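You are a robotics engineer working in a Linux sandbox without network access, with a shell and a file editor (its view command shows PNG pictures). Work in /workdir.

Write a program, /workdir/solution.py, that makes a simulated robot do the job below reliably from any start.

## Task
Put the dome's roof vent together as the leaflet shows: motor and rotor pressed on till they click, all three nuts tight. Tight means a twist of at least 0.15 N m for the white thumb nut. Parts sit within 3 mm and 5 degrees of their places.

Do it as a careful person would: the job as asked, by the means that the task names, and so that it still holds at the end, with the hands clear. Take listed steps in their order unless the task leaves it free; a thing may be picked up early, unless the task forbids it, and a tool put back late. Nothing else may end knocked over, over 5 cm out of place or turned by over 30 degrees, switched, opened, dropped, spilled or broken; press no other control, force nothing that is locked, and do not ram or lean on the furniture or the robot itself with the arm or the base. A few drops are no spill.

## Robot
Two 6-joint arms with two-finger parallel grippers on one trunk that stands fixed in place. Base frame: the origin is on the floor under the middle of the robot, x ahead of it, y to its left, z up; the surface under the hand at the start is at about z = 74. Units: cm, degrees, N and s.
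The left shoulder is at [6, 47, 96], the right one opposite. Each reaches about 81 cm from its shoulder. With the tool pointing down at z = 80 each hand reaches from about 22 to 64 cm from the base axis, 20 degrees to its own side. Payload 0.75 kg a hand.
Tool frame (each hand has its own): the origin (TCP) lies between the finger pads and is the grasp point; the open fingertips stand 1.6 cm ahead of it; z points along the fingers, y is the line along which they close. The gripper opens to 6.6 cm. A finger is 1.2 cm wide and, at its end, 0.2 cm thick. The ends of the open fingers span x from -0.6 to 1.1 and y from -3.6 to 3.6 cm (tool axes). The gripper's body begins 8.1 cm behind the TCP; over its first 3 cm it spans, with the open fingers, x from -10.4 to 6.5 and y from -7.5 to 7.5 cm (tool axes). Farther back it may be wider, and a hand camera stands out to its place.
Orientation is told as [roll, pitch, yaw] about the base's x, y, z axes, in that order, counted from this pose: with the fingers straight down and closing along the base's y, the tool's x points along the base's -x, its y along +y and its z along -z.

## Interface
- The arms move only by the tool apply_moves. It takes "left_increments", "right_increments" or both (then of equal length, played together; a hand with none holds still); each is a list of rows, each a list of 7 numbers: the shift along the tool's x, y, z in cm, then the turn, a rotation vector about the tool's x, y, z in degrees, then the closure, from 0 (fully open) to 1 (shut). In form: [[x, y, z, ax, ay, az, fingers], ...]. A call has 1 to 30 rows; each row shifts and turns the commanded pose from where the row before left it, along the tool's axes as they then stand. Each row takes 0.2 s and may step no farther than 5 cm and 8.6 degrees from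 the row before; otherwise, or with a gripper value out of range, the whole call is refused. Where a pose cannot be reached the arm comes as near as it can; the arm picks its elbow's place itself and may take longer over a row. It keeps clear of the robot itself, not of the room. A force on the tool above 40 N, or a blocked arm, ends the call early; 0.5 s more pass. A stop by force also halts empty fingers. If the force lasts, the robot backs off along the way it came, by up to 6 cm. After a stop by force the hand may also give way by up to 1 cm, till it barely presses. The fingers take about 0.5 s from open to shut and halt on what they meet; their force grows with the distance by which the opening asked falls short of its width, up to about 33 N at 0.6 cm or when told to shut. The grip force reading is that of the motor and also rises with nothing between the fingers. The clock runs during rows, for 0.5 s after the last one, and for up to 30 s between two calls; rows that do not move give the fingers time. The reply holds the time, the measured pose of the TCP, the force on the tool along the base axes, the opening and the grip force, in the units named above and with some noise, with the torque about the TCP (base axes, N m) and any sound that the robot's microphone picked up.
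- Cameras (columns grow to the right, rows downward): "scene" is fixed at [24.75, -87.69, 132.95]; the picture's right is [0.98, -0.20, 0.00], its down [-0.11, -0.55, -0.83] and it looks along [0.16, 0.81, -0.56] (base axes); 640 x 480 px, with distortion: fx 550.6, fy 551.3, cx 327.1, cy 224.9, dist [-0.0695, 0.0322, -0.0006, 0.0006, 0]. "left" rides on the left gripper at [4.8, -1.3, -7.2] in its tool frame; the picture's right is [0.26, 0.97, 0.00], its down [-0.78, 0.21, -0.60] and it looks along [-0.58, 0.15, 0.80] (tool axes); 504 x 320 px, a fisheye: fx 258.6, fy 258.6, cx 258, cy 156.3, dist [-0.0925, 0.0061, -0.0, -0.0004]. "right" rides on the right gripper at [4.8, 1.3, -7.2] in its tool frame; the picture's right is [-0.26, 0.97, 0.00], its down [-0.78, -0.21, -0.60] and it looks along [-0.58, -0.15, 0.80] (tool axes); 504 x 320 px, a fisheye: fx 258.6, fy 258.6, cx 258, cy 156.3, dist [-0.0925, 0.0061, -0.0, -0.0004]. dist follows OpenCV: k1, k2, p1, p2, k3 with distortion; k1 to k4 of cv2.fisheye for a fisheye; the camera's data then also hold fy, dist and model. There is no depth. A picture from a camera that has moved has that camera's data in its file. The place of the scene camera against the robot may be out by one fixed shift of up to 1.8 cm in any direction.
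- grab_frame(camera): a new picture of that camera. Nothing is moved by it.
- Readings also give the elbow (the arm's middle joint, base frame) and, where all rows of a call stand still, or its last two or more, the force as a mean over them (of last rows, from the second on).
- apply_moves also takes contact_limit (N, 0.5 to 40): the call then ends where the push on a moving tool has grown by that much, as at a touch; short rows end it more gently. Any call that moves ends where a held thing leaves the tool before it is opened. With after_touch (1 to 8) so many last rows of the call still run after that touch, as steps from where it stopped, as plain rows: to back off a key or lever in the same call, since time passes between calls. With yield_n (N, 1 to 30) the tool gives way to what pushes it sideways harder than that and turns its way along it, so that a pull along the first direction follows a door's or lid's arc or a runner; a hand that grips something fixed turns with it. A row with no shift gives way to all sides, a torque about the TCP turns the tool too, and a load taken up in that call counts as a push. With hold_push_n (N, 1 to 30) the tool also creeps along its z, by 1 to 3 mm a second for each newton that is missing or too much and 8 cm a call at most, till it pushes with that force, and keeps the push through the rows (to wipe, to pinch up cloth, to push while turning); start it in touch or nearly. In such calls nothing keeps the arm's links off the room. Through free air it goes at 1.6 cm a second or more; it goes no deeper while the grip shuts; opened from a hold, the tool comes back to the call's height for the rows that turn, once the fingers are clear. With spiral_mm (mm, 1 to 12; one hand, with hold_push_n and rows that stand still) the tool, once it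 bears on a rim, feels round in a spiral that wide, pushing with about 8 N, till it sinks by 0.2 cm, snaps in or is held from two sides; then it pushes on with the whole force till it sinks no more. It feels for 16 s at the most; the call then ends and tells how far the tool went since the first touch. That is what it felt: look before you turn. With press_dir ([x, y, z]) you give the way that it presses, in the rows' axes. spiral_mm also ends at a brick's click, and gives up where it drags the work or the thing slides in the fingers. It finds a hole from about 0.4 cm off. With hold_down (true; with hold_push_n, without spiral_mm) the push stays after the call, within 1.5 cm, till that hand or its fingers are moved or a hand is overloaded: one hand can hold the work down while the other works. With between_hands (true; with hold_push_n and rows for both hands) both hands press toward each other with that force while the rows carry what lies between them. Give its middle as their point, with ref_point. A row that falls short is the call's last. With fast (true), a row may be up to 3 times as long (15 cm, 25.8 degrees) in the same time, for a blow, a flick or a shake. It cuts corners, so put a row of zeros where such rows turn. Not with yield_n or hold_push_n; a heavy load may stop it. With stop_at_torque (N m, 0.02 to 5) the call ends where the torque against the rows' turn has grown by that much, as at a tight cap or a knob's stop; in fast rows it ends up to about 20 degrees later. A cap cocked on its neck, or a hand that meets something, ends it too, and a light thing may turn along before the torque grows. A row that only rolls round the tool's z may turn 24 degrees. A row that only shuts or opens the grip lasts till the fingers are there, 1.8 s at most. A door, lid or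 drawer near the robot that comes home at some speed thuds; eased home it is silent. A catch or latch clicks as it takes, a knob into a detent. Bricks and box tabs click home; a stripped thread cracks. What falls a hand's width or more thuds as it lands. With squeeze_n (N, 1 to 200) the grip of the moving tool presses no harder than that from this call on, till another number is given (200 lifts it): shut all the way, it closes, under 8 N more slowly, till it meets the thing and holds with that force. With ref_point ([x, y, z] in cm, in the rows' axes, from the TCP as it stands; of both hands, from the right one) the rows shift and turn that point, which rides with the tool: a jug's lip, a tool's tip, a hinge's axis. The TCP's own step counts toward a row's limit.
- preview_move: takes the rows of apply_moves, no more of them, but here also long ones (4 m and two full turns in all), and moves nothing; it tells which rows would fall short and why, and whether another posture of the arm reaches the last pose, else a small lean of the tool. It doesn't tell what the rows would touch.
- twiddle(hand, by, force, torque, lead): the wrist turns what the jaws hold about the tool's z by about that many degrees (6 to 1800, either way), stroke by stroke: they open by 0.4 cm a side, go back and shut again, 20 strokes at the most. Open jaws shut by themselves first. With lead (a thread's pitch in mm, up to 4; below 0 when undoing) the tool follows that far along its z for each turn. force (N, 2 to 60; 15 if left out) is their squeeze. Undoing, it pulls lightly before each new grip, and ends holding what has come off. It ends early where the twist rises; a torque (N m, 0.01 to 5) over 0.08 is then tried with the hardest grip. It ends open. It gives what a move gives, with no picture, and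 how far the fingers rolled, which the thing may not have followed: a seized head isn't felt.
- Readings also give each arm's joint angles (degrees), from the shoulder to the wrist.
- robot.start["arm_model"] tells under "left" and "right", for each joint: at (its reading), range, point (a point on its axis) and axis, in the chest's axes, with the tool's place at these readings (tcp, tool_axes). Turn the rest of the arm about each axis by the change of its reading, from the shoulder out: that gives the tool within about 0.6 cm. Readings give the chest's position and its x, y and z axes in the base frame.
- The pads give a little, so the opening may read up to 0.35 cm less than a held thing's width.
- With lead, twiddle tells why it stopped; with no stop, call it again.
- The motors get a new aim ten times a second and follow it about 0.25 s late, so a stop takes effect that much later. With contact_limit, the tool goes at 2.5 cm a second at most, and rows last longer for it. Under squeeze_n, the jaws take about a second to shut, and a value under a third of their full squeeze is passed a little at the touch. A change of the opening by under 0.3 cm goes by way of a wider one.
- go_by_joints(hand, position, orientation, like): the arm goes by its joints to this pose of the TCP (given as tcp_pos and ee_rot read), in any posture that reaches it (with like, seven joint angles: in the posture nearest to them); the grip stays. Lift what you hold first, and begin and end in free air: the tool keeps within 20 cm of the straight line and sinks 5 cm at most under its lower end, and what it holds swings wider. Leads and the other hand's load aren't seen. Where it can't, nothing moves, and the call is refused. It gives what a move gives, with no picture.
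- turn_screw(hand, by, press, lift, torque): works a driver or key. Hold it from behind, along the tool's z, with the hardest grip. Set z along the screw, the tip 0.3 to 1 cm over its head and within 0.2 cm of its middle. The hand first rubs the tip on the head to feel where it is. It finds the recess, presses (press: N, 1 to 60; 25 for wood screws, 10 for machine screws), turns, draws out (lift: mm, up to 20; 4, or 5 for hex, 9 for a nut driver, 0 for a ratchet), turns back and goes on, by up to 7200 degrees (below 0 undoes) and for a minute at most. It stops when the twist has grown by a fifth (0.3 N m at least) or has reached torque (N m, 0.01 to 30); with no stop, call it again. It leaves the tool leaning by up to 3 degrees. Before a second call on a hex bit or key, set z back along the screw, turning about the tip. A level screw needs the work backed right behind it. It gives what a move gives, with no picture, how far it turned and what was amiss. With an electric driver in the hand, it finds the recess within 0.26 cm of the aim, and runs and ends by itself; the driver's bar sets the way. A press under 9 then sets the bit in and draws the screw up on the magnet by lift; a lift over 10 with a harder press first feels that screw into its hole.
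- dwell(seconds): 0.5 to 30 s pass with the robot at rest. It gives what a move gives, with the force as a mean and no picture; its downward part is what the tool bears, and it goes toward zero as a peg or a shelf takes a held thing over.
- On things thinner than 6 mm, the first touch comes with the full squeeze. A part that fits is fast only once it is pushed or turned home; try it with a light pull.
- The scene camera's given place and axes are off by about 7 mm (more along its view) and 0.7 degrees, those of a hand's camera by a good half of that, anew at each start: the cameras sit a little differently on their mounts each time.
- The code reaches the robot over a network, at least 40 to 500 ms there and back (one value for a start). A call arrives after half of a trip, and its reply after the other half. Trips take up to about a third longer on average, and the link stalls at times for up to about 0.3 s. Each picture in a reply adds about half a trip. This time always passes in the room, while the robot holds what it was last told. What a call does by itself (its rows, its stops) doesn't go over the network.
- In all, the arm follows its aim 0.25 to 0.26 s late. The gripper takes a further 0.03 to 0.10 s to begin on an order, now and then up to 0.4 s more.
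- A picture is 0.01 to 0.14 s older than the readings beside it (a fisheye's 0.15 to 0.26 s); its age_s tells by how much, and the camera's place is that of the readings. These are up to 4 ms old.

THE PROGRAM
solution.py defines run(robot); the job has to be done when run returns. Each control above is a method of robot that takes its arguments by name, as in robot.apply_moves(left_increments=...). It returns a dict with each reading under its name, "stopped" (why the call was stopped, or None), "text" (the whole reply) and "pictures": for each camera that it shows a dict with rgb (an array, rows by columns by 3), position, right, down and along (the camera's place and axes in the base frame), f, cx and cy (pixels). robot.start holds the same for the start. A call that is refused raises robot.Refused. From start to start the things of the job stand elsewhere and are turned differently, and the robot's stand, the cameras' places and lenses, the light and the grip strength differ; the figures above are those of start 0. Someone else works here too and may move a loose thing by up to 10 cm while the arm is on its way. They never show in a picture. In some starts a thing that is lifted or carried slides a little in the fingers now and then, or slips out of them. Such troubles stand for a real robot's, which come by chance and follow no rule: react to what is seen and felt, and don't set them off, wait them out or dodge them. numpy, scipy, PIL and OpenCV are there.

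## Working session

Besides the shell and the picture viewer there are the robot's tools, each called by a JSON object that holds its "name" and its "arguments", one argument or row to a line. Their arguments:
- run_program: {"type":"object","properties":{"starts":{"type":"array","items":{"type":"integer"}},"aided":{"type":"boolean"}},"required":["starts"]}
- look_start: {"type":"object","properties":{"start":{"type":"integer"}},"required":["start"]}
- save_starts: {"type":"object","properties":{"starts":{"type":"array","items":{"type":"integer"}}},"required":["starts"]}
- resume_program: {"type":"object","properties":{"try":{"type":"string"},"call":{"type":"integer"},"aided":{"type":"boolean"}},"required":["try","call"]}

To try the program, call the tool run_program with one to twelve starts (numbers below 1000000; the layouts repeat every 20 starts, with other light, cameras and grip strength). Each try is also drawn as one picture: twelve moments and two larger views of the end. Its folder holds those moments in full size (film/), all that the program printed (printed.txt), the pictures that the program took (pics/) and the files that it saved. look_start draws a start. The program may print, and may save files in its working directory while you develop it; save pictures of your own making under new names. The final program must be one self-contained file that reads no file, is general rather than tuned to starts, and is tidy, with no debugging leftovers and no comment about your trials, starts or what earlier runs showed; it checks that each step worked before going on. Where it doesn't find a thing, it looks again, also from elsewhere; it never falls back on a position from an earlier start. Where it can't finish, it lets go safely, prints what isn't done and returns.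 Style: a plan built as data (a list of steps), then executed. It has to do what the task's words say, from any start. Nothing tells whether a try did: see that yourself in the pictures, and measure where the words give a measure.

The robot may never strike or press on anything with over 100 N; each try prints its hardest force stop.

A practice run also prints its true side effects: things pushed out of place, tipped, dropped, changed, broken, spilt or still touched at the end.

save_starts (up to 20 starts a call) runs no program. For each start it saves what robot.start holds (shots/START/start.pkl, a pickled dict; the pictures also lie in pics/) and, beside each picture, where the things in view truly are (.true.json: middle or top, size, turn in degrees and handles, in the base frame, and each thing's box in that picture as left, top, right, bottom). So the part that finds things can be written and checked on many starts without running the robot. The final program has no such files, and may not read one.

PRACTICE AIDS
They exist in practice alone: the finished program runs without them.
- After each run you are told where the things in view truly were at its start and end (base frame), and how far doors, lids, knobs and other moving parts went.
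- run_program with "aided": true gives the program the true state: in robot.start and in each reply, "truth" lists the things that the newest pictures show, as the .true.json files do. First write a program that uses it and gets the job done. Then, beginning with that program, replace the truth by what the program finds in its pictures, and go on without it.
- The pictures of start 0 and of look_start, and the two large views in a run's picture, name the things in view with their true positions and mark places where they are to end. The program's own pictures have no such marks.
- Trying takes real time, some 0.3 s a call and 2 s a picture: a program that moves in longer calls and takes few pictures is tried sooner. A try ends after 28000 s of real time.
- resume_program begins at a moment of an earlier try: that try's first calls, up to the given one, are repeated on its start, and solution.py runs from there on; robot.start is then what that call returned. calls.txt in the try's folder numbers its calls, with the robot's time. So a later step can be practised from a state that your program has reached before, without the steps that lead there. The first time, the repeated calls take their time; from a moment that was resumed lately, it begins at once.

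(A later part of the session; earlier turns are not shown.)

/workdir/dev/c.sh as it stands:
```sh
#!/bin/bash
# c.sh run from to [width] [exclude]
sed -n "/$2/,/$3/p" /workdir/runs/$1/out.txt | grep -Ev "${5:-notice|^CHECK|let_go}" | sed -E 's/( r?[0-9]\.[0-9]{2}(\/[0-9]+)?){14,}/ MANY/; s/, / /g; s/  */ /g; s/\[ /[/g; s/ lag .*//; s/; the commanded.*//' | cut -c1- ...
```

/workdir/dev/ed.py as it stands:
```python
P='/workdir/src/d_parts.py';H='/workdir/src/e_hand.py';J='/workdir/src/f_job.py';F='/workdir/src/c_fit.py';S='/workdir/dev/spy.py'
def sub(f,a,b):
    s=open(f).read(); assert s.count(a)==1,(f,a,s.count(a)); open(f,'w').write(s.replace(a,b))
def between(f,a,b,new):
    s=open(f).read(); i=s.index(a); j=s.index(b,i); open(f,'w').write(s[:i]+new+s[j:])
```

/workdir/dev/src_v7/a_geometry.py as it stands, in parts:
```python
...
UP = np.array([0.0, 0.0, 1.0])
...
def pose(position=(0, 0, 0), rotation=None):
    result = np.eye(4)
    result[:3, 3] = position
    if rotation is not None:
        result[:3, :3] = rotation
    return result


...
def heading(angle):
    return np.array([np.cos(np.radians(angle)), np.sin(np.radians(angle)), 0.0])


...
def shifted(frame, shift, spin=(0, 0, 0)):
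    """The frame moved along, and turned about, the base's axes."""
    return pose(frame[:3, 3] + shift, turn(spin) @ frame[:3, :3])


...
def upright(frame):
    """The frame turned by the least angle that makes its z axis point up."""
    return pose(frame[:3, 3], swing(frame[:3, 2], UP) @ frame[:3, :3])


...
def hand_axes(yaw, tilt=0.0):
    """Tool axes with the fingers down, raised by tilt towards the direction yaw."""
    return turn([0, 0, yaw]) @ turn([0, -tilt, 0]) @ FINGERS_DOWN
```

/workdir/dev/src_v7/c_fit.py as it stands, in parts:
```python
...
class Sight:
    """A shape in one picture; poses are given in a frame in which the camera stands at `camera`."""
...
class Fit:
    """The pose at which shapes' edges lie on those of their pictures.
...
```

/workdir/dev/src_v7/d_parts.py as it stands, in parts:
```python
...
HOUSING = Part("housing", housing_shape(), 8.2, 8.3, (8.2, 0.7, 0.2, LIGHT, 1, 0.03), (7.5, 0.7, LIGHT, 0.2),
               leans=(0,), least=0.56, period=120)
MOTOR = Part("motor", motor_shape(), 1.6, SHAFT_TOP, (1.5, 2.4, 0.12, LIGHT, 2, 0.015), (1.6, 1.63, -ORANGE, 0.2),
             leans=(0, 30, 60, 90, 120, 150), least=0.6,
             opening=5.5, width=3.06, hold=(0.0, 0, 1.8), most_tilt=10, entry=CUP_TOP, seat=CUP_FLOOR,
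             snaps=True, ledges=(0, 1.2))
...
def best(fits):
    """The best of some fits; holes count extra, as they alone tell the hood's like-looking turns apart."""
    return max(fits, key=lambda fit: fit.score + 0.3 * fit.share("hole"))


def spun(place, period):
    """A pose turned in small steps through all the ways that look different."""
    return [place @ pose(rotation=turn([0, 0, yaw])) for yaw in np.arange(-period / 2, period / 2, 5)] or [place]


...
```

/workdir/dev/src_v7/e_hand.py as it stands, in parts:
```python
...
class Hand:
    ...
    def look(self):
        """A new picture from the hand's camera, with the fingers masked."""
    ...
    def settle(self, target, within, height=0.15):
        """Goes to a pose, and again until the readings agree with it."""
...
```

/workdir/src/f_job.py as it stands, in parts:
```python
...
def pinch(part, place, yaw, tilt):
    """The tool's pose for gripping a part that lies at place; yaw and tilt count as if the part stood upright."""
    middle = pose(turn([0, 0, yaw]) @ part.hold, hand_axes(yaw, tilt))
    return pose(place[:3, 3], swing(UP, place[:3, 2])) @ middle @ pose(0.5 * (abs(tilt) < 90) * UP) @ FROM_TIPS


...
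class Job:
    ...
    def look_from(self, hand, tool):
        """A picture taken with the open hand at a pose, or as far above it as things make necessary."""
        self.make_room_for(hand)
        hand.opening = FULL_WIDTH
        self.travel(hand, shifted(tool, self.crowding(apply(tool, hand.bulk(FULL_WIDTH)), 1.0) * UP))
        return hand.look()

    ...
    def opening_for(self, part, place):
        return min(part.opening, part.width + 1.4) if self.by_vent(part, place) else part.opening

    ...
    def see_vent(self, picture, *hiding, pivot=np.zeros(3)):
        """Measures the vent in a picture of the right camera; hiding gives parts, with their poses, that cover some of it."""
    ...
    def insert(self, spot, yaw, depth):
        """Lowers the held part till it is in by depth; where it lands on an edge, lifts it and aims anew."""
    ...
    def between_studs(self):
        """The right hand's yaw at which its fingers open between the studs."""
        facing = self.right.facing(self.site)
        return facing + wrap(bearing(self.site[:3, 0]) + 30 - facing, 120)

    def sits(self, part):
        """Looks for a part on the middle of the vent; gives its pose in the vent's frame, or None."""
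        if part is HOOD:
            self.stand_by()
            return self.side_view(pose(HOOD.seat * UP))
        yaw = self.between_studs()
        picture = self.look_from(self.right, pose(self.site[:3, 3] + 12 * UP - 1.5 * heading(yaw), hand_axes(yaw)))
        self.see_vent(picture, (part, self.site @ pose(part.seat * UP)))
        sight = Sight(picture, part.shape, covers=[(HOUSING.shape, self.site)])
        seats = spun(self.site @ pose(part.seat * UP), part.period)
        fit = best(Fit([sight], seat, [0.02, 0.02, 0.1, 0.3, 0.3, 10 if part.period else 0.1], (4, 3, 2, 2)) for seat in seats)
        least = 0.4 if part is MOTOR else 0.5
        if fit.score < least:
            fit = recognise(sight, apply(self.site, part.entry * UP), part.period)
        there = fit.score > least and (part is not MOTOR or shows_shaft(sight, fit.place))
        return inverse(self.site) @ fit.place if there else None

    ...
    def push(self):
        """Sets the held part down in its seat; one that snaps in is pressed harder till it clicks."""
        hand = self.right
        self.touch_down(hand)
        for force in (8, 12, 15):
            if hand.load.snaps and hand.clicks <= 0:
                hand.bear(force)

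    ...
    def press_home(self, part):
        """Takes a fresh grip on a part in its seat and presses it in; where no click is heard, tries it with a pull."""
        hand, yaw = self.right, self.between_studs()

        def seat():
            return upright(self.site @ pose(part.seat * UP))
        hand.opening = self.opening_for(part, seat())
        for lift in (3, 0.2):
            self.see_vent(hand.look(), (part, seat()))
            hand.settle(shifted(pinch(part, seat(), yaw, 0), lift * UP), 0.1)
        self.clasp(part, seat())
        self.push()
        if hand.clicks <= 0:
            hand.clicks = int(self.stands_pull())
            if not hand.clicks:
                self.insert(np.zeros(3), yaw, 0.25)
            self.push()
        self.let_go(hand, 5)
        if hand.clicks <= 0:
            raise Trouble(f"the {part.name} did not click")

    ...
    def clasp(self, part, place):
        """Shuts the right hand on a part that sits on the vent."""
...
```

```bash
cd /workdir; for s in 240 241 242 243 244 245 246 247 248 249 250 161; do echo "## $s"; grep -E '^[a-zA-Z]' runs/051_start$s/out.txt | grep -v -E '^CHECK|^Not done' | sed -E 's/ 0\./ ./g; s/, / /g' | cut -c1-200; done
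```

```text
## 240
DROP nut 350 8/14 [29.5 3.2 74.8] t0 | [43.2 -11.1 81.5] t0 | [38.4 -14.1 75.2] t90
start the second nut: the nut left the fingers
DROP nut 551 10/17 [39.2 -10.2 74.8] t0 | [54.7 -12.4 81.5] t0 | [43.1 -10.7 81.5] t0
start the third nut: the nut left the fingers
tighten the third nut: the vent was not seen from the side
tighten the third nut: the vent was not seen from the side
LOOSEN 2 free [-0.04 -0.01  .01] .23 .34 .31 .32(4/5) .34 .31 .31 .34(10/11) .29 .33 .34 .32(16/17) .30 .32 .36 .39(29/30) .33 .31 .27 .31(49/50) .25 .31 .27 .27(69/70)
loosen: the vent was not seen from the side
loosen: the vent was not seen from the side
loosen: the nut was not seen on its stud
loosen: the vent was not seen from the side
loosen: the vent did not turn with the hand
## 241
DROP nut 448 9/14 [42.6 -10.3 81.5] t0 | [54.3 -11.7 81.5] t0 | [38.7 -31.6 75.2] t90
start the third nut: the nut left the fingers
start the third nut: no nut was found
start the third nut: no nut was found
start the third nut: no nut was found
start the third nut: no nut was found
## 242
DROP nut 166 3/12 [35.6 9.3 74.8] t0 | [30.3 2.8 74.8] t0 | [32.4 -5.8 74.8] t0
start the first nut: the nut left the fingers
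LOOSEN 2 free [ .03 -0.04  .04] .19 .30 .33 .28(4/5) .29 .32 .33 .33(10/11) .31 .31 .30 .34(16/17) .30 .31 .32 .32(29/30) .28 .30 .30 .27(49/50) .31 .30 .24 .25(69/70)
LOOSEN 1 free [-0.01 -0.03 -0.06] .12 .18 .22 .19(3/5) .24 .22 .26 .26(8/11) .28 .31 .32 .30(13/17) .30 .31 .31 .34(26/29) .34 .27 .27 .25(46/50) .29 .22 .23 .25(65/70)
LOOSEN 0 free [-0.02 -0.02 -0.03] .21 .26 .25 .26(4/5) .23 .26 .23 .16(7/11) .17 .24 .26 .21(11/17) .24 .22 .21 .19(14/30) .11 .15 .29 .32(19/49) .33 .24 .37 .25(38/69)
The vent is put together.
## 243
DROP nut 169 8/15 [33.3 9.0 74.8] t0 | [36.1 -10.2 74.8] t0 | [35.1 -1.1 74.8] t0
start the first nut: the nut left the fingers
LOOSEN 2 free [-0.05 -0.    .01] .22 .25 .27 .35(5/5) .27 .26 .30 .30(10/11) .27 .27 .30 .26(16/17) .30 .31 .29 .28(28/30) .30 .24 .28 .26(47/50) .23 .22 .31 .24(67/70)
loosen: the nut was not seen on its stud
loosen: the vent did not turn with the hand
loosen: the housing was not seen where it had stood
LOOSEN 2 free [ .   -0.03  .01] .26 .26 .31 .36(4/4) .29 .35 .30 .22(10/11) .23 .31 .31 .33(15/17) .29 .30 .28 .31(28/29) .30 .21 .26 .24(49/50) .22 .21 .18 .15(69/70)
loosen: the vent was not seen from the side
loosen: the nut was not seen on its stud
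## 244
DROP nut 157 4/12 [39.8 -1.0 74.8] t0 | [32.0 1.0 74.8] t0 | [33.7 -8.2 74.8] t0
start the first nut: the nut left the fingers
DROP nut 485 3/12 [42.9 -10.6 81.5] t0 | [54.6 -12.1 81.5] t0 | [34.4 -8.8 74.8] t0
start the third nut: the nut left the fingers
LOOSEN 2 free [ .   -0.08  .02] .08 .05 .03 .03(1/6) .03 .02 .16 .19(2/12) .23 .19 .27 .26(5/17) .32 .31 .25 .34(17/29) .32 .29 .25 .22(37/50) .27 .25 .23 .22(57/70)
loosen: the vent did not turn with the hand
loosen: the vent did not turn with the hand
LOOSEN 2 free [-0.04 -0.02 -0.01] .25 .36 .28 .35(5/5) .27 .33 .33 .33(11/11) .34 .29 .28 .34(17/17) .34 .35 .25 .26(30/30) .33 .25 .25 .27(50/50) .25 .26 .23 .21(71/71)
loosen: the housing was not seen where it had stood
LOOSEN 2 free [0.01 .01 .01] .19 .19 .20 .17(5/6) .16 .16 .15 .18(11/11) .16 .16 .17 .14(16/17) .17 .15 .12 .16(28/30) .18 .10 .12 .09(49/50) .09 .10 .06 .07(68/70)
loosen: the housing was not seen where it had stood
loosen: the vent did not turn with the hand
## 245
tighten the third nut: the housing was not seen where it had stood
loosen: the housing was not seen where it had stood
LOOSEN 2 free [-0.04 -0.01 -0.02] -0.02 .04 .05 .05(0/6) -0.04 .02 .16 .13(0/11) .18 .22 .26 .28(5/17) .24 .25 .35 .32(17/29) .36 .29 .33 .28(36/50) .26 .23 .22 .21(57/70)
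loosen: the vent did not turn with the hand
LOOSEN 2 free [-0.01 -0.03 -0.  ] .15 .19 .23 .22(3/5) .18 .18 .20 .22(5/11) .19 .16 .12 .14(7/17) .17 .13 .02 .11(8/30) .20 .20 .28 .23(13/50) .26 .06 .04 .13(16/70)
LOOSEN 1 free [-0.04 -0.05  .02] .19 .21 .21 .17(2/5) .21 .18 .13 .16(5/11) .17 .13 .14 .11(6/17) .10 .09 -0.08 .21(7/30) .29 .37 .32 .32(16/50) .28 .29 .28 .06(23/70)
loosen: the nut was not seen on its stud
LOOSEN 2 free [-0.04  .01  .01] .23 .31 .30 .31(5/5) .24 .35 .30 .35(11/11) .30 .26 .32 .33(17/17) .29 .26 .31 .28(29/30) .28 .30 .26 .27(50/50) .28 .17 .20 .17(70/70)
LOOSEN 1 free [-0.03 -0.03  .03] .22 .14 .25 .26(3/5) .27 .33 .33 .28(8/11) .19 .27 .34 .35(13/17) .26 .27 .33 .36(26/30) .30 .29 .24 .29(46/50) .22 .26 .18 .23(66/70)
LOOSEN 0 free [-0.01 -0.01 -0.02] .13 .16 .15 .05(2/5) .04 .08 .11 .10(3/11) .10 .13 .08 .04(5/18) .01 .04 .16 .18(7/30) .20 .17 .19 .15(27/50) .15 .11 .16 .14(47/70)
The vent is put together.
## 246
DROP nut 136 8/12 [36.2 9.0 74.8] t0 | [32.0 1.5 74.8] t0 | [37.9 -17.6 74.8] t0
start the first nut: the nut left the fingers
DROP nut 494 7/10 [43.3 -9.5 81.5] t0 | [54.9 -11.7 81.5] t0 | [43.6 -19.4 81.5] t0
start the third nut: the nut left the fingers
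LOOSEN 2 free [-0.03 -0.01 -0.04] .22 .31 .28 .28(5/5) .24 .25 .27 .26(11/11) .24 .29 .26 .27(17/17) .25 .27 .29 .24(30/30) .28 .20 .26 .19(50/50) .21 .19 .12 .22(71/70)
loosen: the vent did not turn with the hand
LOOSEN 2 free [ .04 -0.04  .  ] .05 .03 .05 .11(0/5) .18 .15 .19 .28(4/11) .24 .33 .28 .26(9/17) .28 .25 .33 .30(21/29) .33 .30 .30 .26(41/50) .29 .24 .24 .25(61/70)
loosen: the vent did not turn with the hand
LOOSEN 2 free [-0.    .   -0.01] .20 .30 .34 .37(5/5) .24 .30 .34 .30(11/11) .29 .30 .29 .33(17/17) .26 .31 .41 .36(30/30) .29 .32 .25 .29(49/50) .26 .21 .21 .25(69/70)
LOOSEN 1 free [ .01 -0.02 -0.05] .11 .16 .13 .11(5/5) .16 .12 .08 .14(11/11) .07 .08 .12 .13(17/17) .07 .08 .07 .07(30/30) .05 .03 .07 .09(50/50) .08 .07 .09 .09(70/70)
loosen: the nut was not seen on its stud
LOOSEN 2 free [-0.07  .02 -0.03] .14 .16 .21 .21(3/5) .18 .18 .17 .20(9/11) .21 .14 .18 .22(15/17) .18 .17 .14 .17(28/30) .12 .15 .12 .09(48/50) .03 .07 .10 .03(68/70)
loosen: the housing was not seen where it had stood
LOOSEN 2 free [-0.   -0.01 -0.01] .08 .03 .07 .06(6/5) .03 .12 .07 .04(13/12) .04 .03 .05 .05(19/18) .06 .02 .05 .02(34/31) .09 .09 .02 .06(54/50) .06 .05 .07 .06(75/71)
LOOSEN 1 free [-0.01  .01 -0.03] .07 .04 .03 .08(4/5) .04 .06 .09 .07(10/11) .10 .09 .06 .08(16/17) .08 .11 .09 .09(28/30) .06 .06 .04 .09(48/50) .07 .07 .12 .08(67/70)
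loosen: the vent did not turn with the hand
## 247
set the hood on the studs: the hood left the fingers
start the second nut: the nut was lost from sight as the hand came down
DROP nut 398 7/17 [36.4 -4.2 74.8] t0 | [42.3 -9.5 81.5] t0 | [43.0 .0 74.8] t0
start the second nut: the nut left the fingers
DROP nut 587 10/13 [42.8 -9.3 81.5] t0 | [54.4 -11.5 81.5] t0 | [24.5 -20.5 74.9] t180
start the third nut: the nut left the fingers
start the third nut: no nut was found
Traceback (most recent call last):
RuntimeError: end
## 248
press the rotor onto the shaft till it clicks: the rotor was lost from sight as the hand came down
LOOSEN 2 free [-0.01 -0.06 -0.06] .07 .07 .03 .04(0/5) .04 -0.10 .03 .13(0/11) .19 .13 .19 .30(3/17) .26 .26 .34 .33(12/29) .31 .39 .31 .27(24/49) .27 .27 .30 .23(34/70)
LOOSEN 1 free [-0.01 -0.03 -0.03] .19 .24 .23 .20(4/5) .26 .27 .25 .30(9/11) .22 .28 .24 .16(14/17) .29 .22 .26 .20(19/30) .15 .16 .09 .04(22/50) .05 .24 .32 .35(31/69)
loosen: the nut was not seen on its stud
loosen: the vent did not turn with the hand
loosen: the vent did not turn with the hand
loosen: the vent did not turn with the hand
loosen: the housing was not seen where it had stood
## 249
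press the rotor onto the shaft till it clicks: the rotor was not seen to sit well in the fingers
press the rotor onto the shaft till it clicks: the rotor was not seen to sit well in the fingers
press the rotor onto the shaft till it clicks: the rotor was not seen to sit well in the fingers
press the rotor onto the shaft till it clicks: the rotor was not seen to sit well in the fingers
press the rotor onto the shaft till it clicks: the rotor was not seen to sit well in the fingers
## 250
DROP nut 308 8/15 [29.6 6.0 74.8] t0 | [39.3 -7.3 74.8] t0 | [42.9 -9.4 81.5] t0
start the second nut: the nut left the fingers
DROP nut 531 9/16 [37.8 -10.0 74.8] t0 | [42.6 -9.7 81.5] t0 | [54.3 -11.1 81.5] t0
start the third nut: the nut left the fingers
LOOSEN 2 free [-0.03 -0.01 -0.07] .12 .11 .12 .11(1/5) .11 .12 .12 .10(2/11) .13 .18 .16 .19(3/17) .22 .20 .33 .31(8/30) .29 .28 .19 .31(19/49) .32 .21 .32 .19(39/70)
loosen: the housing was not seen where it had stood
loosen: the vent did not turn with the hand
LOOSEN 2 free [-0.03  .   -0.  ] .04 .01 .06 .15(0/5) .22 .23 .18 .22(4/11) .28 .28 .30 .32(8/17) .33 .28 .38 .28(19/29) .30 .26 .34 .30(39/49) .28 .26 .29 .20(59/70)
loosen: the vent did not turn with the hand
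loosen: the vent did not turn with the hand
loosen: the housing was not seen where it had stood
## 161
DROP nut 145 9/13 [27.8 -2.6 74.8] t0 | [38.5 -16.0 74.8] t0 | [36.7 -2.0 74.8] t0
start the first nut: the nut left the fingers
DROP nut 322 8/15 [42.4 -11.0 81.5] t0 | [38.5 -16.0 74.8] t0 | [40.4 -9.0 74.8] t0
start the second nut: the nut left the fingers
DROP nut 543 8/13 [54.5 -11.2 81.5] t0 | [42.7 -10.4 81.5] t0 | [40.4 -14.1 81.5] t0
start the third nut: the nut left the fingers
LOOSEN 2 free [-0.04  .01 -0.06] .07 .13 .17 .20(2/5) .20 .21 .26 .24(7/11) .28 .28 .29 .22(13/17) .29 .32 .31 .35(23/29) .33 .24 .31 .32(42/50) .25 .23 .24 .17(60/70)
LOOSEN 1 free [-0.04 -0.05 -0.03] .10 .13 .14 .21(2/5) .21 .23 .25 .26(7/11) .26 .26 .27 .24(12/17) .26 .27 .28 .25(25/30) .28 .25 .26 .25(45/50) .22 .23 .19 .15(65/70)
loosen: the vent did not turn with the hand
loosen: the nut was not seen on its stud
loosen: the vent did not turn with the hand
loosen: the vent did not turn with the hand
LOOSEN 2 free [ .01  .02 -0.05] .12 .18 .14 .16(3/5) .15 .16 .12 .07(6/12) .14 .11 .14 .09(8/18) .10 .07 .00 .02(9/31) .16 .14 .13 .12(26/50) .12 .09 .08 .11(46/71)
loosen: the vent did not turn with the hand
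```

```bash
cd /workdir && dev/c.sh 051_start249 "== press the rotor" "Not done" 200 | head -30;  awk '$1>=56 && $1<=100' runs/051_start249/moves.txt | sed -E 's/, / /g' | cut -c1-170
```

```text
== press the rotor onto the shaft till it clicks
> 50 60.3 take rotor [37.91 -37.56 74.15] y-27.3 t[-0. -0.]
 52 inspect [37.49 -37.51 73.98] y-27.1 t[0.1 0.2] r0.88 r0.88 TRUE [37.7 -36.7 75.0] y-100 t0 | [48.1 -14.2 77.8] y-90 t0 
 62 close_in 0.83/107 0.83/95 0.83/78 G [0.43 0.02 2.66] [-0.3 -0.1] TRUE [37.7 -36.7 75.0] y-100 t0 | [48.1 -14.2 77.8] y-90 t0 
> 63 75.1 insert [0. 0. 0.] 31.26 0.60
 64 gauge [0.5 -0.1 9.01] y105.5 t[-1.2 -0.1] 0.80/78 0.80/70 G [0.43 0.01 2.68] [-0.4 0. ] TRUE [47.8 -14.5 83.8] y-86 t1 | [48.1 -14.2 77.8] y-90 t0 
 67 gauge [0.16 0.11 5.47] y105.7 t[-0.4 0.4] 0.84/78 0.82/110 G [0.44 0.02 2.65] [-0.3 -0.3] TRUE [48.2 -14.3 80.5] y-86 t1 | [48.1 -14.2 77.8] y-90 t0 
 70 gauge [-0.01 -0.05 4.69] y106.0 t[-0.2 -0.1] 0.85/78 0.77/124 G [0.44 0.01 2.65] [-0.3 -0.2] TRUE [48.1 -14.1 79.7] y-86 t0 | [48.1 -14.2 77.8] y-90 t0 
 72 gauge [0.03 0.02 3.38] y105.9 t[-0.1 -0.3] 0.85/78 0.77/161 G [0.44 0.01 2.65] [-0.3 -0.1] TRUE [48.1 -14.2 78.3] y-86 t0 | [48.1 -14.2 77.8] y-90 t0 
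 81 sits [0.01 -0.02 3.28] y33.7 t[0.1 -0.1] 0.83/273 TRUE [48.1 -14.1 78.3] y-86 t0 | [48.1 -14.2 77.8] y-90 t0 
 97 comes_along RAISED 0.37/78 G [0.45 0. 2.84] [-0.3 -0.4] TRUE [48.1 -14.1 79.2] y-86 t0 | [48.1 -14.2 78.7] y-90 t0 
press the rotor onto the shaft till it clicks: the rotor was not seen to sit well in the fingers
> 97 105.3 recover
 102 overlook True 0.64/469 TRUE [48.1 -14.3 77.8] y-90 t0 b[0.1 0.1 -2.8 0.3]
 104 sits [0.01 -0.02 3.27] y33.6 t[0.1 -0.1] 0.82/287 TRUE [48.1 -14.2 78.3] y-86 t0 | [48.1 -14.3 77.8] y-90 t0 
 118 comes_along RAISED 0.36/76 G [0.5 0. 2.82] [0.1 0.1] TRUE [48.2 -14.0 79.5] y-86 t0 | [48.2 -14.1 79.1] y-90 t0 
press the rotor onto the shaft till it clicks: the rotor was not seen to sit well in the fingers
> 118 124.4 recover
 123 overlook True 0.64/470 TRUE [48.3 -14.1 77.8] y-90 t0 b[-0.1 0.2 -2.8 0.4]
 125 sits [0.01 -0.02 3.27] y33.7 t[0. -0.1] 0.84/283 TRUE [48.3 -14.0 78.3] y-86 t0 | [48.3 -14.1 77.8] y-90 t0 
 139 comes_along RAISED 0.35/76 G [0.39 0. 2.72] [0.3 0.1] TRUE [48.3 -14.0 79.4] y-86 t0 | [48.3 -14.1 78.9] y-90 t0 
press the rotor onto the shaft till it clicks: the rotor was not seen to sit well in the fingers
> 139 143.3 recover
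 144 overlook True 0.64/468 TRUE [48.3 -14.1 77.8] y-90 t0 b[-0.2 0.4 -2.8 0.3]
 146 sits [0.02 -0.02 3.27] y-38.3 t[0.1 -0.1] 0.81/291 TRUE [48.2 -14.0 78.3] y-86 t0 | [48.3 -14.1 77.8] y-90 t0 
 162 comes_along RAISED 0.34/76 G [0.3 0. 2.68] [-0.1 -0. ] TRUE [48.3 -14.1 79.3] y-86 t0 | [48.3 -14.2 78.8] y-90 t0 
press the rotor onto the shaft till it clicks: the rotor was not seen to sit well in the fingers
> 162 164.0 recover
 167 overlook True 0.62/469 TRUE [48.2 -14.2 77.8] y-90 t0 b[-0.4 0.7 -2.9 0.1]
 169 sits [0.02 -0.01 3.28] y-38.2 t[0.1 -0.1] 0.82/283 TRUE [48.2 -14.1 78.3] y-86 t0 | [48.2 -14.2 77.8] y-90 t0 
56 67.6 close_in/settle/move r ents=2 [38.15 -36.46 76.86] [2.2 -0.8 14.5] F [0.3 0.6 3.4] T [-0.07 0.15 0.02] w 4.97 0.1 
57 68.4 close_in/settle/move r ents=1 [38.11 -36.62 76.63] [1.8 -0.8 14.5] F [1.5 0.2 2.8] T [-0.01 0.17 0.0] w 4.97 0.0 
58 69.3 close_in/settle/trim r ents=1 [37.96 -36.65 76.63] [1.8 -0.4 14.5] F [0.8 -0.2 -1.7] T [-0.02 -0.03 0.04] w 4.97 0.1 
59 70.1 close_in/settle/trim r ents=1 [38.04 -36.71 76.63] [1.5 -0.7 14.5] F [1.2 -0.3 -1.9] T [-0.04 0.13 -0.02] w 4.97 0.0 
61 71.4 take/close_in/grip r ents=1 [38.11 -36.65 76.65] [1.6 -0.9 14.4] F [-0.9 -0.5 -0.1] T [-0.01 -0.13 0.03] w 2.23 32.7 
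63 75.1 set_on/travel/move r ents=15 [48.02 -14.29 85.63] [2.1 0.2 30.1] F [-9.0 -7.0 -0.2] T [-0.07 0.13 0.01] w 2.23 32.8 
65 76.5 insert/settle/move r ents=3 [48.55 -14.03 82.16] [2.4 -0.8 30.0] F [1.9 1.0 1.8] T [-0.14 0.09 0.01] w 2.23 33.1 
66 77.3 insert/settle/trim r ents=1 [48.39 -14.12 82.27] [2.5 -0.1 30.0] F [-6.3 -5.3 -1.7] T [0.06 -0.1 0.03] w 2.23 33.1 
68 78.3 insert/settle/move r ents=1 [48.46 -13.94 81.49] [2.0 -0.7 30.5] F [1.2 0.4 3.2] T [-0.04 0.11 0.05] w 2.23 33.1 
69 79.2 insert/settle/trim r ents=1 [48.33 -13.88 81.44] [2.3 -0.5 30.2] F [-2.9 -2.3 -1.7] T [0.08 -0.14 -0.01] w 2.23 32.9 
71 81.4 set_on/insert/trim r ents=7 [48.4 -13.95 80.11] [2.2 -0.7 30.0] F [2.6 2.0 3.5] T [-0.08 0.13 0.0] w 2.23 33.1 
73 82.6 touch_down/bear/move r ents=2 [48.38 -13.93 80.0] [2.2 -0.7 30.0] F [1.9 1.7 14.2] T [-0.1 0.47 0.0] w 2.23 33.2 
74 83.8 push/bear/move r ents=3 [48.38 -13.93 80.0] [2.2 -0.8 30.0] F [-3.5 -4.1 13.3] T [-0.02 0.29 0.04] w 2.23 33.3 
75 85.2 push/bear/move r ents=4 [48.39 -13.92 79.99] [2.2 -0.8 30.0] F [-5.7 -4.1 15.9] T [-0.19 0.45 0.08] w 2.23 33.2 
76 86.8 push/bear/move r ents=5 [48.41 -13.92 79.98] [2.2 -0.8 30.0] F [-4.2 -4.0 21.9] T [-0.2 0.52 0.12] w 2.23 32.8 
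77 87.6 let_go/bear/move r ents=1 [48.39 -13.94 80.02] [2.2 -0.8 30.0] F [-1.6 -1.9 3.3] T [0.14 -0.06 0.0] w 2.23 32.9 
78 88.6 set_on/let_go/grip r ents=1 [48.39 -13.93 80.03] [2.2 -0.8 30.0] F [-0.3 0.1 -1.1] T [-0.06 0.13 0.03] w 3.63 0.2 
79 90.2 set_on/let_go/move r ents=5 [48.57 -13.81 84.76] [2.3 -1.0 30.2] F [-0.9 -0.5 -4.3] T [0.1 -0.13 -0.01] w 3.63 0.0 
80 91.3 look_from/travel/move r ents=3 [46.66 -14.97 85.55] [2.5 0.0 30.2] F [4.1 4.0 -1.7] T [0.11 -0.16 0.0] w 6.6 0.1 
83 93.0 press_home/settle/move r ents=3 [48.47 -14.0 82.98] [2.6 -0.4 30.1] F [-9.5 -6.4 0.9] T [-0.05 0.01 0.04] w 3.61 0.0 
84 94.0 press_home/settle/trim r ents=1 [48.41 -13.87 83.01] [3.0 -0.3 30.0] F [1.2 1.5 -1.5] T [0.08 -0.16 -0.06] w 3.61 0.1 
85 94.8 press_home/settle/trim r ents=1 [48.29 -13.94 83.02] [3.0 0.0 30.4] F [-4.3 -2.2 -1.4] T [0.06 -0.11 0.01] w 3.61 0.1 
87 96.0 press_home/settle/move r ents=2 [48.32 -13.94 80.29] [2.3 -0.5 30.0] F [1.8 1.6 2.6] T [-0.07 0.15 0.0] w 3.61 0.0 
88 97.0 press_home/clasp/grip r ents=1 [48.33 -13.94 80.25] [2.2 -0.5 30.0] F [1.1 0.6 7.0] T [-0.1 0.15 0.03] w 2.23 33.3 
89 98.0 touch_down/bear/move r ents=2 [48.35 -13.94 80.24] [2.2 -0.5 30.0] F [-2.3 -2.1 10.8] T [-0.14 0.28 0.05] w 2.23 32.8 
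90 99.1 push/bear/move r ents=3 [48.35 -13.94 80.24] [2.2 -0.6 30.0] F [-3.3 -2.5 11.0] T [-0.13 0.22 0.01] w 2.23 33.2 
91 100.5 push/bear/move r ents=4 [48.35 -13.93 80.21] [2.2 -0.6 30.0] F [-3.5 -3.2 15.6] T [-0.2 0.38 0.03] w 2.23 33.2 
92 102.1 push/bear/move r ents=5 [48.36 -13.93 80.2] [2.2 -0.6 30.1] F [-4.7 -3.5 19.3] T [-0.23 0.42 0.02] w 2.23 32.8 
93 102.9 stands_pull/bear/move r ents=1 [48.33 -13.95 80.24] [2.2 -0.5 30.0] F [-0.1 -0.3 -1.7] T [-0.01 0.11 0.01] w 2.23 33.2 
94 103.7 stands_pull/settle/move r ents=1 [48.17 -14.1 80.62] [2.1 0.5 30.1] F [0.0 -0.1 -7.8] T [0.08 -0.09 -0.02] w 2.23 32.7 
95 104.5 stands_pull/settle/move r ents=1 [48.23 -14.05 81.01] [2.2 -0.1 30.1] F [12.3 7.9 -5.4] T [-0.07 0.14 -0.03] w 2.23 32.8 
96 105.3 stands_pull/settle/move r ents=1 [48.24 -13.96 81.21] [2.1 -0.1 30.1] F [-1.2 -1.2 -7.7] T [0.12 -0.08 0.03] w 2.23 32.8 
98 106.6 let_go/bear/move r ents=1 [48.32 -13.93 81.22] [2.1 -0.4 30.2] F [3.4 3.1 -3.6] T [0.1 -0.03 0.0] w 2.23 33.2 
99 107.5 recover/let_go/grip r ents=1 [48.31 -13.95 81.23] [2.1 -0.3 30.2] F [2.7 2.8 -1.9] T [0.1 -0.07 -0.01] w 3.63 0.0 
100 109.1 recover/let_go/move r ents=5 [48.35 -13.91 86.64] [2.2 -0.8 30.6] F [-1.3 -0.5 -4.4] T [0.15 -0.08 -0.01] w 3.63 0.1 
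```

```bash
cd /workdir && for s in 240 241 242 243 244 245 246 247 248 249 250 161; do echo -n "$s: "; grep -E 'heard|comes_along|== press|== set the scr' runs/051_start$s/out.txt | sed -E "s/== press the (motor|rotor).*/[\1]/; s/== set.*/[screen]/; s/ +! ([0-9]+) [0-9.]+ apply_moves \{'heard': /\1:/; s/ G \[.*//" | tr '\n' ' ' | cut -c1-220; echo; done; dev/c.sh 051_start249 "== press the motor" "== press the rotor" 200;  awk '$1>=28 && $1<=49' runs/051_start249/moves.txt | sed -E 's/, / /g' | cut -c1-170
```

```text
240: [motor] 51:'snap'} [rotor] 76:'snap'} [screen]    375 comes_along False 0.68/53 0.85/132 0.46/54    575 comes_along False 0.66/61 0.66/170 0.30/136 

241: [motor] 41:'snap'} [rotor] 70:'snap'} [screen] 446:'thud'} 

242: [motor] 52:'snap'} [rotor] 81:'snap'} [screen] 

243: [motor] 50:'snap'} [rotor] 82:'snap'} [screen] 

244: [motor] 39:'snap'} [rotor] 64:'snap'} [screen] 

245: [motor] 40:'snap'} [rotor] 64:'snap'} [screen] 

246: [motor] 28:'snap'} [rotor] 53:'snap'} [screen] 134:'thud'}    517 comes_along False 0.77/55 0.78/251 0.18/231 

247: [motor] 30:'snap'} [rotor] 59:'snap'} [screen] 

248: [motor] 33:'snap'} [rotor] 70:'snap'} [screen] 

249: [motor] 47:'snap'} [rotor]    97 comes_along RAISED 0.37/78    118 comes_along RAISED 0.36/76    139 comes_along RAISED 0.35/76    162 comes_along RAISED 0.34/76    183 comes_along RAISED 0.33/76 

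250: [motor] 32:'snap'} [rotor] 57:'snap'} [screen] 306:'thud'}    335 comes_along False 0.79/56 0.83/207 0.38/97    555 comes_along False 0.77/53 0.82/163 0.39/41 

161: [motor] 34:'snap'} [rotor] 58:'snap'} [screen] 143:'thud'} 320:'thud'}    346 comes_along False 0.78/61 0.74/131 0.27/118    517 comes_along False 0.57/64 0.66/232 0.35/181    566 comes_along False 0.79/52 0.85/173 0.19/

== press the motor into its cup till it clicks
> 13 25.4 take motor [33.12 -21.49 74.14] y-0.0 t[0. -0.]
 15 inspect [32.46 -21.61 74.08] y0.0 t[0. -0.] r0.71 r0.54 r0.56 r0.50 r0.71 r0.50 TRUE [32.3 -21.3 75.7] y-112 t0 | [48.2 -14.2 77.8] y-90 t0 
 23 close_in 0.82/105 0.86/105 0.88/105 0.91/74 G [0.28 0.02 2.8 ] [-0.2 -0.1] TRUE [32.4 -21.3 75.8] y-112 t0 | [48.2 -14.2 77.8] y-90 t0 
> 24 38.8 insert [0. 0. 0.] 31.05 0.25
 25 gauge [0.21 -0.18 8.92] y106.3 t[-1. 0.3] 0.88/74 0.83/228 G [0.27 0.02 2.82] [-0.2 -0. ] TRUE [48.0 -14.2 84.5] y-125 t1 | [48.2 -14.2 77.8] y-90 t0 
 27 gauge [-0.08 -0.04 2.97] y106.2 t[0.1 0.4] 0.81/73 0.78/206 G [0.3 0.03 2.72] [-0. -0.1] TRUE [48.2 -14.1 78.5] y-125 t0 | [48.2 -14.2 77.8] y-90 t0 
 34 gauge [0.13 -0.09 1.59] y106.1 t[-0.2 0.3] 0.82/66 0.79/189 G [0.28 0.03 2.74] [0.3 -0.1] TRUE [48.0 -14.3 77.2] y-125 t1 | [48.1 -14.2 77.8] y-90 t0 
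 36 gauge [0.2 -0.06 1.84] y106.2 t[-0.6 0.2] 0.85/72 0.78/189 G [0.28 0.03 2.73] [0.3 -0.1] TRUE [48.1 -14.3 77.7] y-125 t1 | [48.1 -14.2 77.8] y-90 t0 
 44 gauge [0.03 -0.07 1.55] y106.1 t[-0.2 -0. ] 0.86/64 0.78/188 G [0.28 0.03 2.74] [0.4 -0.1] TRUE [48.1 -14.2 77.1] y-125 t0 | [48.1 -14.2 77.8] y-90 t0 
 ! 47 56.9 apply_moves {'heard': 'snap'}
== press the rotor onto the shaft till it clicks
28 41.5 insert/settle/move r ents=1 [48.32 -13.93 78.65] [2.5 -0.2 29.9] F [1.5 1.3 1.6] T [-0.05 0.13 0.01] w 3.06 32.7 
29 42.3 insert/settle/trim r ents=1 [48.25 -14.06 78.61] [2.2 0.2 30.0] F [-2.8 -2.8 -0.7] T [0.09 -0.14 -0.01] w 3.06 32.9 
30 43.1 insert/settle/trim r ents=1 [48.33 -13.83 78.61] [2.5 -0.4 29.5] F [2.5 1.0 0.1] T [-0.08 0.09 0.06] w 3.06 32.9 
31 44.0 insert/settle/move r ents=1 [48.17 -13.99 78.44] [2.5 0.0 29.5] F [9.4 7.3 -0.3] T [-0.04 0.14 -0.01] w 3.06 32.9 
32 44.8 insert/settle/move r ents=1 [48.19 -14.0 78.41] [2.5 -0.1 29.5] F [8.1 7.0 -2.9] T [0.01 0.07 -0.03] w 3.06 32.7 
33 45.6 insert/settle/move r ents=1 [48.15 -14.12 78.44] [2.8 0.2 29.9] F [2.7 2.2 -1.2] T [0.11 -0.18 -0.04] w 3.06 33.2 
35 46.6 insert/settle/move r ents=1 [48.19 -14.08 78.82] [2.5 0.4 30.0] F [-2.4 -1.7 -3.5] T [0.1 -0.09 0.01] w 3.06 33.6 
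37 47.6 insert/settle/move r ents=1 [48.15 -14.07 78.54] [2.5 0.2 29.7] F [10.1 8.2 -3.0] T [-0.11 0.09 0.08] w 3.06 33.2 
38 48.4 insert/settle/move r ents=1 [48.15 -14.08 78.66] [2.5 0.2 29.7] F [-1.0 -0.7 -4.1] T [0.12 -0.09 -0.04] w 3.06 33.3 
39 49.2 insert/settle/move r ents=1 [48.23 -14.01 78.91] [2.5 0.2 29.8] F [-0.7 -1.2 -5.1] T [0.08 -0.1 0.02] w 3.06 33.0 
40 50.0 insert/settle/move r ents=1 [48.21 -14.01 78.92] [2.6 0.1 29.8] F [10.3 6.5 -4.3] T [-0.13 0.1 0.0] w 3.06 32.8 
41 50.8 insert/settle/move r ents=1 [48.25 -13.98 78.94] [2.6 -0.2 29.7] F [5.5 3.9 -3.7] T [0.04 0.01 0.0] w 3.06 32.6 
42 51.5 insert/settle/move r ents=1 [48.3 -13.94 79.09] [2.6 -0.2 30.0] F [-2.0 -0.9 -4.9] T [0.09 -0.07 -0.01] w 3.06 33.1 
43 53.1 set_on/insert/trim r ents=5 [48.21 -14.0 78.33] [2.5 0.1 29.9] F [-1.8 -1.2 1.7] T [-0.05 0.14 -0.05] w 3.06 32.6 
45 54.3 touch_down/bear/move r ents=2 [48.26 -13.98 78.22] [2.5 -0.1 29.9] F [0.9 1.0 2.2] T [-0.04 0.14 -0.04] w 3.06 33.0 
46 55.5 push/bear/move r ents=3 [48.19 -14.04 77.79] [2.5 0.1 29.9] F [-3.1 -2.5 2.7] T [-0.05 0.12 0.0] w 3.06 32.5 
47 56.9 push/bear/move r ents=4 [48.27 -14.0 77.63] [2.5 -0.2 30.0] F [2.2 1.1 13.2] T [-0.15 0.38 0.03] w 3.06 33.2 {'heard': 'snap'}
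48 57.7 let_go/bear/move r ents=1 [48.25 -14.02 77.66] [2.5 -0.2 30.0] F [-3.0 -2.0 -2.5] T [0.23 -0.19 0.02] w 3.06 33.0 
49 58.7 set_on/let_go/grip r ents=1 [48.25 -14.03 77.68] [2.5 -0.1 30.0] F [-3.0 -1.4 -1.4] T [0.09 -0.09 0.01] w 4.46 0.0 
```

```bash
cd /workdir && cat > /tmp/e2.py <<'EOF'
import sys; sys.path.insert(0,'/workdir/dev')
from ed import *
between(J,'''        yaw = self.between_studs()
        picture = self.look_from(self.right, pose(self.site[:3, 3] + 12''','''        least = 0.4 if part is MOTOR''','''        yaw = self.between_studs()
        picture = self.look_from(self.right, pose(self.site[:3, 3] + 12 * UP - 1.5 * heading(yaw), hand_axes(yaw)))
        sight, fit = self.fit_in_seat(part, picture)
''')
sub(J,'''    def sits(self, part):''','''    def fit_in_seat(self, part, picture):
        """Measures the vent; gives a sight of the part in its seat, and the best fit to that however the part is turned."""
        self.see_vent(picture, (part, self.site @ pose(part.seat * UP)))
        sight = Sight(picture, part.shape, covers=[(HOUSING.shape, self.site)])
        seats, spread = spun(self.site @ pose(part.seat * UP), part.period), [0.02, 0.02, 0.1, 0.3, 0.3, 10 if part.period else 0.1]
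        return sight, best(Fit([sight], seat, spread, (4, 3, 2, 2)) for seat in seats)

    def sits(self, part):''')
between(J,'''        hand, yaw = self.right, self.between_studs()

        def seat():''','''        self.push()
        if hand.clicks <= 0:
            hand.clicks = int(''','''        hand, yaw = self.right, self.between_studs()
        hand.opening = self.opening_for(part, self.site)
        for lift in (3, 0.2):
            _, fit = self.fit_in_seat(part, hand.look())
            hand.settle(shifted(pinch(part, upright(fit.place), yaw, 0), lift * UP), 0.1)
        self.clasp(part, fit.place)
''')
EOF
python3 /tmp/e2.py; dev/c.sh 051_start241 "DROP" "Not done" 260 | head -40
```

```text
DROP nut 448 9/14 [42.6 -10.3 81.5] t0 | [54.3 -11.7 81.5] t0 | [38.7 -31.6 75.2] t90
start the third nut: the nut left the fingers
> 448 572.9 recover
 451 overlook True 0.89/401 TRUE [48.0 -14.4 77.8] y53 t0 b[-0.2 -0.1 -1. -0.4]
> 451 575.4 place_vent 21.05 1.50
 leads [] TRUE nut [42.6 -10.3 81.5] y-168 t0 | nut [54.3 -11.7 81.5] y111 t0 | nut [38.7 -31.6 75.2] y97 t90
 leads ['[55.3 -12.6 81.6] t2'] TRUE nut [42.6 -10.3 81.5] y-168 t0 | nut [54.3 -11.7 81.5] y111 t0 | nut [38.7 -31.6 75.2] y97 t90
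 leads ['[37.3 -31.7 75. ] t88' '[39.6 -32.5 74.9] t85' '[53.3 -21.6 75.4] t88' '[53.4 -24.2 73.1] t93' '[40.8 -13.7 74. ] t118' '[40.8 -16.7 73.9] t118'] TRUE nut [42.6 -10.3 81.5] y-168 t0 | nut [54.3 -11.7 81.5] y111 t0 | nut [38.7 -31.6 75.2] y97 t90
> 477 628.2 take nut [36.47 -31.78 74.96] y-62.1 t[57. 5.7]
 485 inspect 0.86/321 a0.68/334/t91/p5.2 a0.69/334/t91/p5.2 a0.69/334/t91/p5.2 a0.56/336/t92/p5.2 TRUE [38.7 -31.6 75.2] y97 t90 | [48.0 -14.4 77.8] y53 t0 
> 485 673.3 take nut [38.74 -32.46 74.84] y75.8 t[57.1 0.1]
 493 inspect 0.87/232 a0.68/335/t90/p4.1 a0.68/335/t90/p4.0 a0.68/335/t90/p4.1 TRUE [38.7 -31.6 75.2] y97 t90 | [48.0 -14.4 77.8] y53 t0 
> 493 694.0 take nut [52.92 -20.84 75.36] y23.9 t[24. -52.]
 approach right lean 0 cost 68 aside 90 handlean 44 tilt 44 graze 2
 approach left lean 0 cost inf 
 501 inspect MANY TRUE [48.0 -14.4 77.8] y53 t0 
> 501 723.1 take nut [53.63 -23.43 73.16] y-19.1 t[-17.3 -54.5]
 approach right lean 0 cost 10 aside -90 handlean 6 tilt -6 graze 0
 approach left lean 0 cost inf 
 509 inspect 0.84/75 TRUE [48.0 -14.4 77.8] y53 t0 
start the third nut: no nut was found
> 509 749.4 recover
 514 overlook True 0.89/398 TRUE [48.0 -14.4 77.8] y53 t0 b[0.1 -0.3 -1.1 -0.5]
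> 514 760.1 place_vent 21.05 1.50
 leads [] TRUE nut [42.6 -10.3 81.5] y-168 t0 | nut [54.3 -11.7 81.5] y111 t0 | nut [38.7 -31.6 75.2] y97 t90
 leads ['[58.4 -43.2 83.7] t86'] TRUE nut [42.6 -10.3 81.5] y-168 t0 | nut [54.3 -11.7 81.5] y111 t0 | nut [38.7 -31.6 75.2] y97 t90
 leads ['[51.2 -23.2 74.8] t98' '[41.4 -13.1 73.8] t118' '[43.4 -16.9 75.8] t123' '[52.9 -21.4 75.2] t87' '[38.2 -32.5 74.9] t80' '[24.6 -9.1 75.8] t91'] TRUE nut [42.6 -10.3 81.5] y-168 t0 | nut [54.3 -11.7 81.5] y111 t0 | nut [38.7 -31.6 75.2] y97 t90
> 540 809.4 take nut [51.47 -22.45 74.95] y-23.9 t[-19.9 -53.2]
 approach right lean 0 cost 54 aside 75 handlean 20 tilt 20 graze 2
 approach left lean 0 cost inf 
 548 inspect 0.85/508 TRUE [48.0 -14.4 77.8] y53 t0 
> 548 853.5 take nut [42.06 -13.33 74.2 ] y121.4 t[-48.1 15.3]
 approach right lean 0 cost 81 aside -15 handlean 0 tilt -0 graze 4
 556 inspect 0.83/423 a0.66/55/t103/p4.7 a0.58/47/t104/p6.4 a0.60/66/t104/p6.4 TRUE [48.0 -14.4 77.8] y53 t0 
> 556 879.8 take nut [44.07 -17. 76.25] y-162.0 t[-47.7 6.1]
 approach right lean 0 cost 80 aside 0 handlean 0 tilt -0 graze 4
 564 inspect 0.88/411 TRUE [48.0 -14.4 77.8] y53 t0 
> 564 903.6 take nut [52.49 -20.64 75.19] y26.0 t[28.1 -49.8]
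 approach right lean 0 cost 74 aside 90 handlean 24 tilt 24 graze 3
 approach left lean 0 cost inf 
```

```bash
cd /workdir && dev/c.sh 051_start247 "DROP nut 587" "Traceb" 260 | head -40
```

```text
DROP nut 587 10/13 [42.8 -9.3 81.5] t0 | [54.4 -11.5 81.5] t0 | [24.5 -20.5 74.9] t180
start the third nut: the nut left the fingers
> 587 780.8 recover
 590 overlook True 0.89/412 TRUE [47.9 -13.8 77.8] y49 t0 b[-0.2 -0.1 0.6 -0.7]
> 590 783.2 place_vent 21.23 1.50
 leads ['[61.8 -40.9 82.1] t118'] TRUE nut [42.8 -9.3 81.5] y-164 t0 | nut [54.4 -11.5 81.5] y79 t0 | nut [24.5 -20.5 74.9] y-68 t180
> 594 795.7 take nut [24.57 -20.23 73.98] y0.0 t[-0. -0.]
 596 inspect r0.68 r0.56 r0.51 TRUE [24.5 -20.5 74.9] y-68 t180 | [47.9 -13.8 77.8] y49 t0 
 leads ['[61.3 -41.6 82.9] t93'] TRUE nut [42.8 -9.3 81.5] y-164 t0 | nut [54.4 -11.5 81.5] y79 t0 | nut [24.5 -20.5 74.9] y-68 t180
 leads ['[24.8 -20.2 74.9] t176' '[35.7 21.8 75.1] t100' '[42.1 -17.1 76.2] t92'] TRUE nut [42.8 -9.3 81.5] y-164 t0 | nut [54.4 -11.5 81.5] y79 t0 | nut [24.5 -20.5 74.9] y-68 t180
> 618 836.5 take nut [24.71 -20.16 75.7 ] y-154.7 t[4.1 -0.9]
 626 inspect [24.49 -20.47 75.59] y0.0 t[0.2 1.2] 0.80/303 a0.77/351/t179/p6.4 a0.65/278/t25/p6.5 a0.73/256/t2/p6.6 a0.78/351/t179/p6.4 a0.66/282/t27/p6.4 a0.73/256/t2/p6.6 a0.59/251/t17/p6.0 a0.77/351/t179/p6.4 a0.65/285/t25/p6.8 a0.73/255/t3/p6.6 TRUE [24.5 
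 approach right lean 179 cost 145 aside 9 handlean 35 tilt 144 graze 0
 639 close_in 0.78/114 0.74/113 0.76/114 0.76/88 G [1.06 0.01 0.76] [-33.4 0.1] TRUE [24.5 -20.5 74.9] y-68 t180 | [47.9 -13.8 77.8] y49 t0 
> 639 898.8 put_down right
> 648 913.2 take nut [34.08 -6.96 75.32] y-112.4 t[52. -23.7]
 656 inspect 0.85/174 a0.58/334/t97/p6.3 a0.65/333/t90/p6.5 a0.65/333/t88/p6.6 TRUE [34.9 -7.2 75.2] y-115 t90 | [47.9 -13.8 77.8] y49 t0 
 leads ['[46.7 -21.4 74.8] t93' '[34.8 -7.3 75.1] t54'] TRUE nut [42.8 -9.3 81.5] y-164 t0 | nut [54.4 -11.5 81.5] y79 t0 | nut [34.9 -7.2 75.2] y-115 t90
> 658 937.6 take nut [46.34 -22.13 74.83] y-27.6 t[24.5 51.7]
 approach right lean 0 cost 80 aside 0 handlean 0 tilt -0 graze 4
 666 inspect 0.83/283 a0.62/91/t108/p2.9 TRUE [47.9 -13.8 77.8] y49 t0 
 leads ['[54.7 -10.9 81.6] t1' '[61.1 -41.6 82.8] t94'] TRUE nut [42.8 -9.3 81.5] y-164 t0 | nut [54.4 -11.5 81.5] y79 t0 | nut [34.9 -7.2 75.2] y-115 t90
 leads ['[34.8 -6.8 75.3] t97' '[35.6 21.7 75.1] t100' '[58.5 17. 75.3] t101'] TRUE nut [42.8 -9.3 81.5] y-164 t0 | nut [54.4 -11.5 81.5] y79 t0 | nut [34.9 -7.2 75.2] y-115 t90
> 690 1010.0 take nut [35. 22.26 75.22] y59.6 t[42.3 -37.3]
 699 inspect TRUE [47.9 -13.8 77.8] y49 t0 
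> 699 1057.8 take nut [58.54 17.85 75.44] y-3.7 t[-3.7 -56.2]
 707 inspect TRUE [47.9 -13.8 77.8] y49 t0 
> 707 1079.7 take nut [34.04 -6.47 75.44] y75.4 t[52. -22.9]
 716 inspect 0.89/146 a0.63/331/t91/p6.8 a0.64/333/t90/p6.8 a0.62/331/t88/p6.8 TRUE [34.9 -7.2 75.2] y-115 t90 | [47.9 -13.8 77.8] y49 t0 
start the third nut: no nut was found
> 716 1106.0 recover
 721 overlook True 0.87/398 TRUE [47.9 -13.8 77.8] y49 t0 b[-0.2 0.2 0.5 -0.7]
> 721 1117.9 place_vent 21.23 1.50
 leads ['[54.4 -11.2 81.6] t37' '[34.8 -7. 74.8] t90' '[61.2 -41.1 82.3] t96'] TRUE nut [42.8 -9.3 81.5] y-164 t0 | nut [54.4 -11.5 81.5] y79 t0 | nut [34.9 -7.2 75.2] y-115 t90
Traceback (most recent call last):
```

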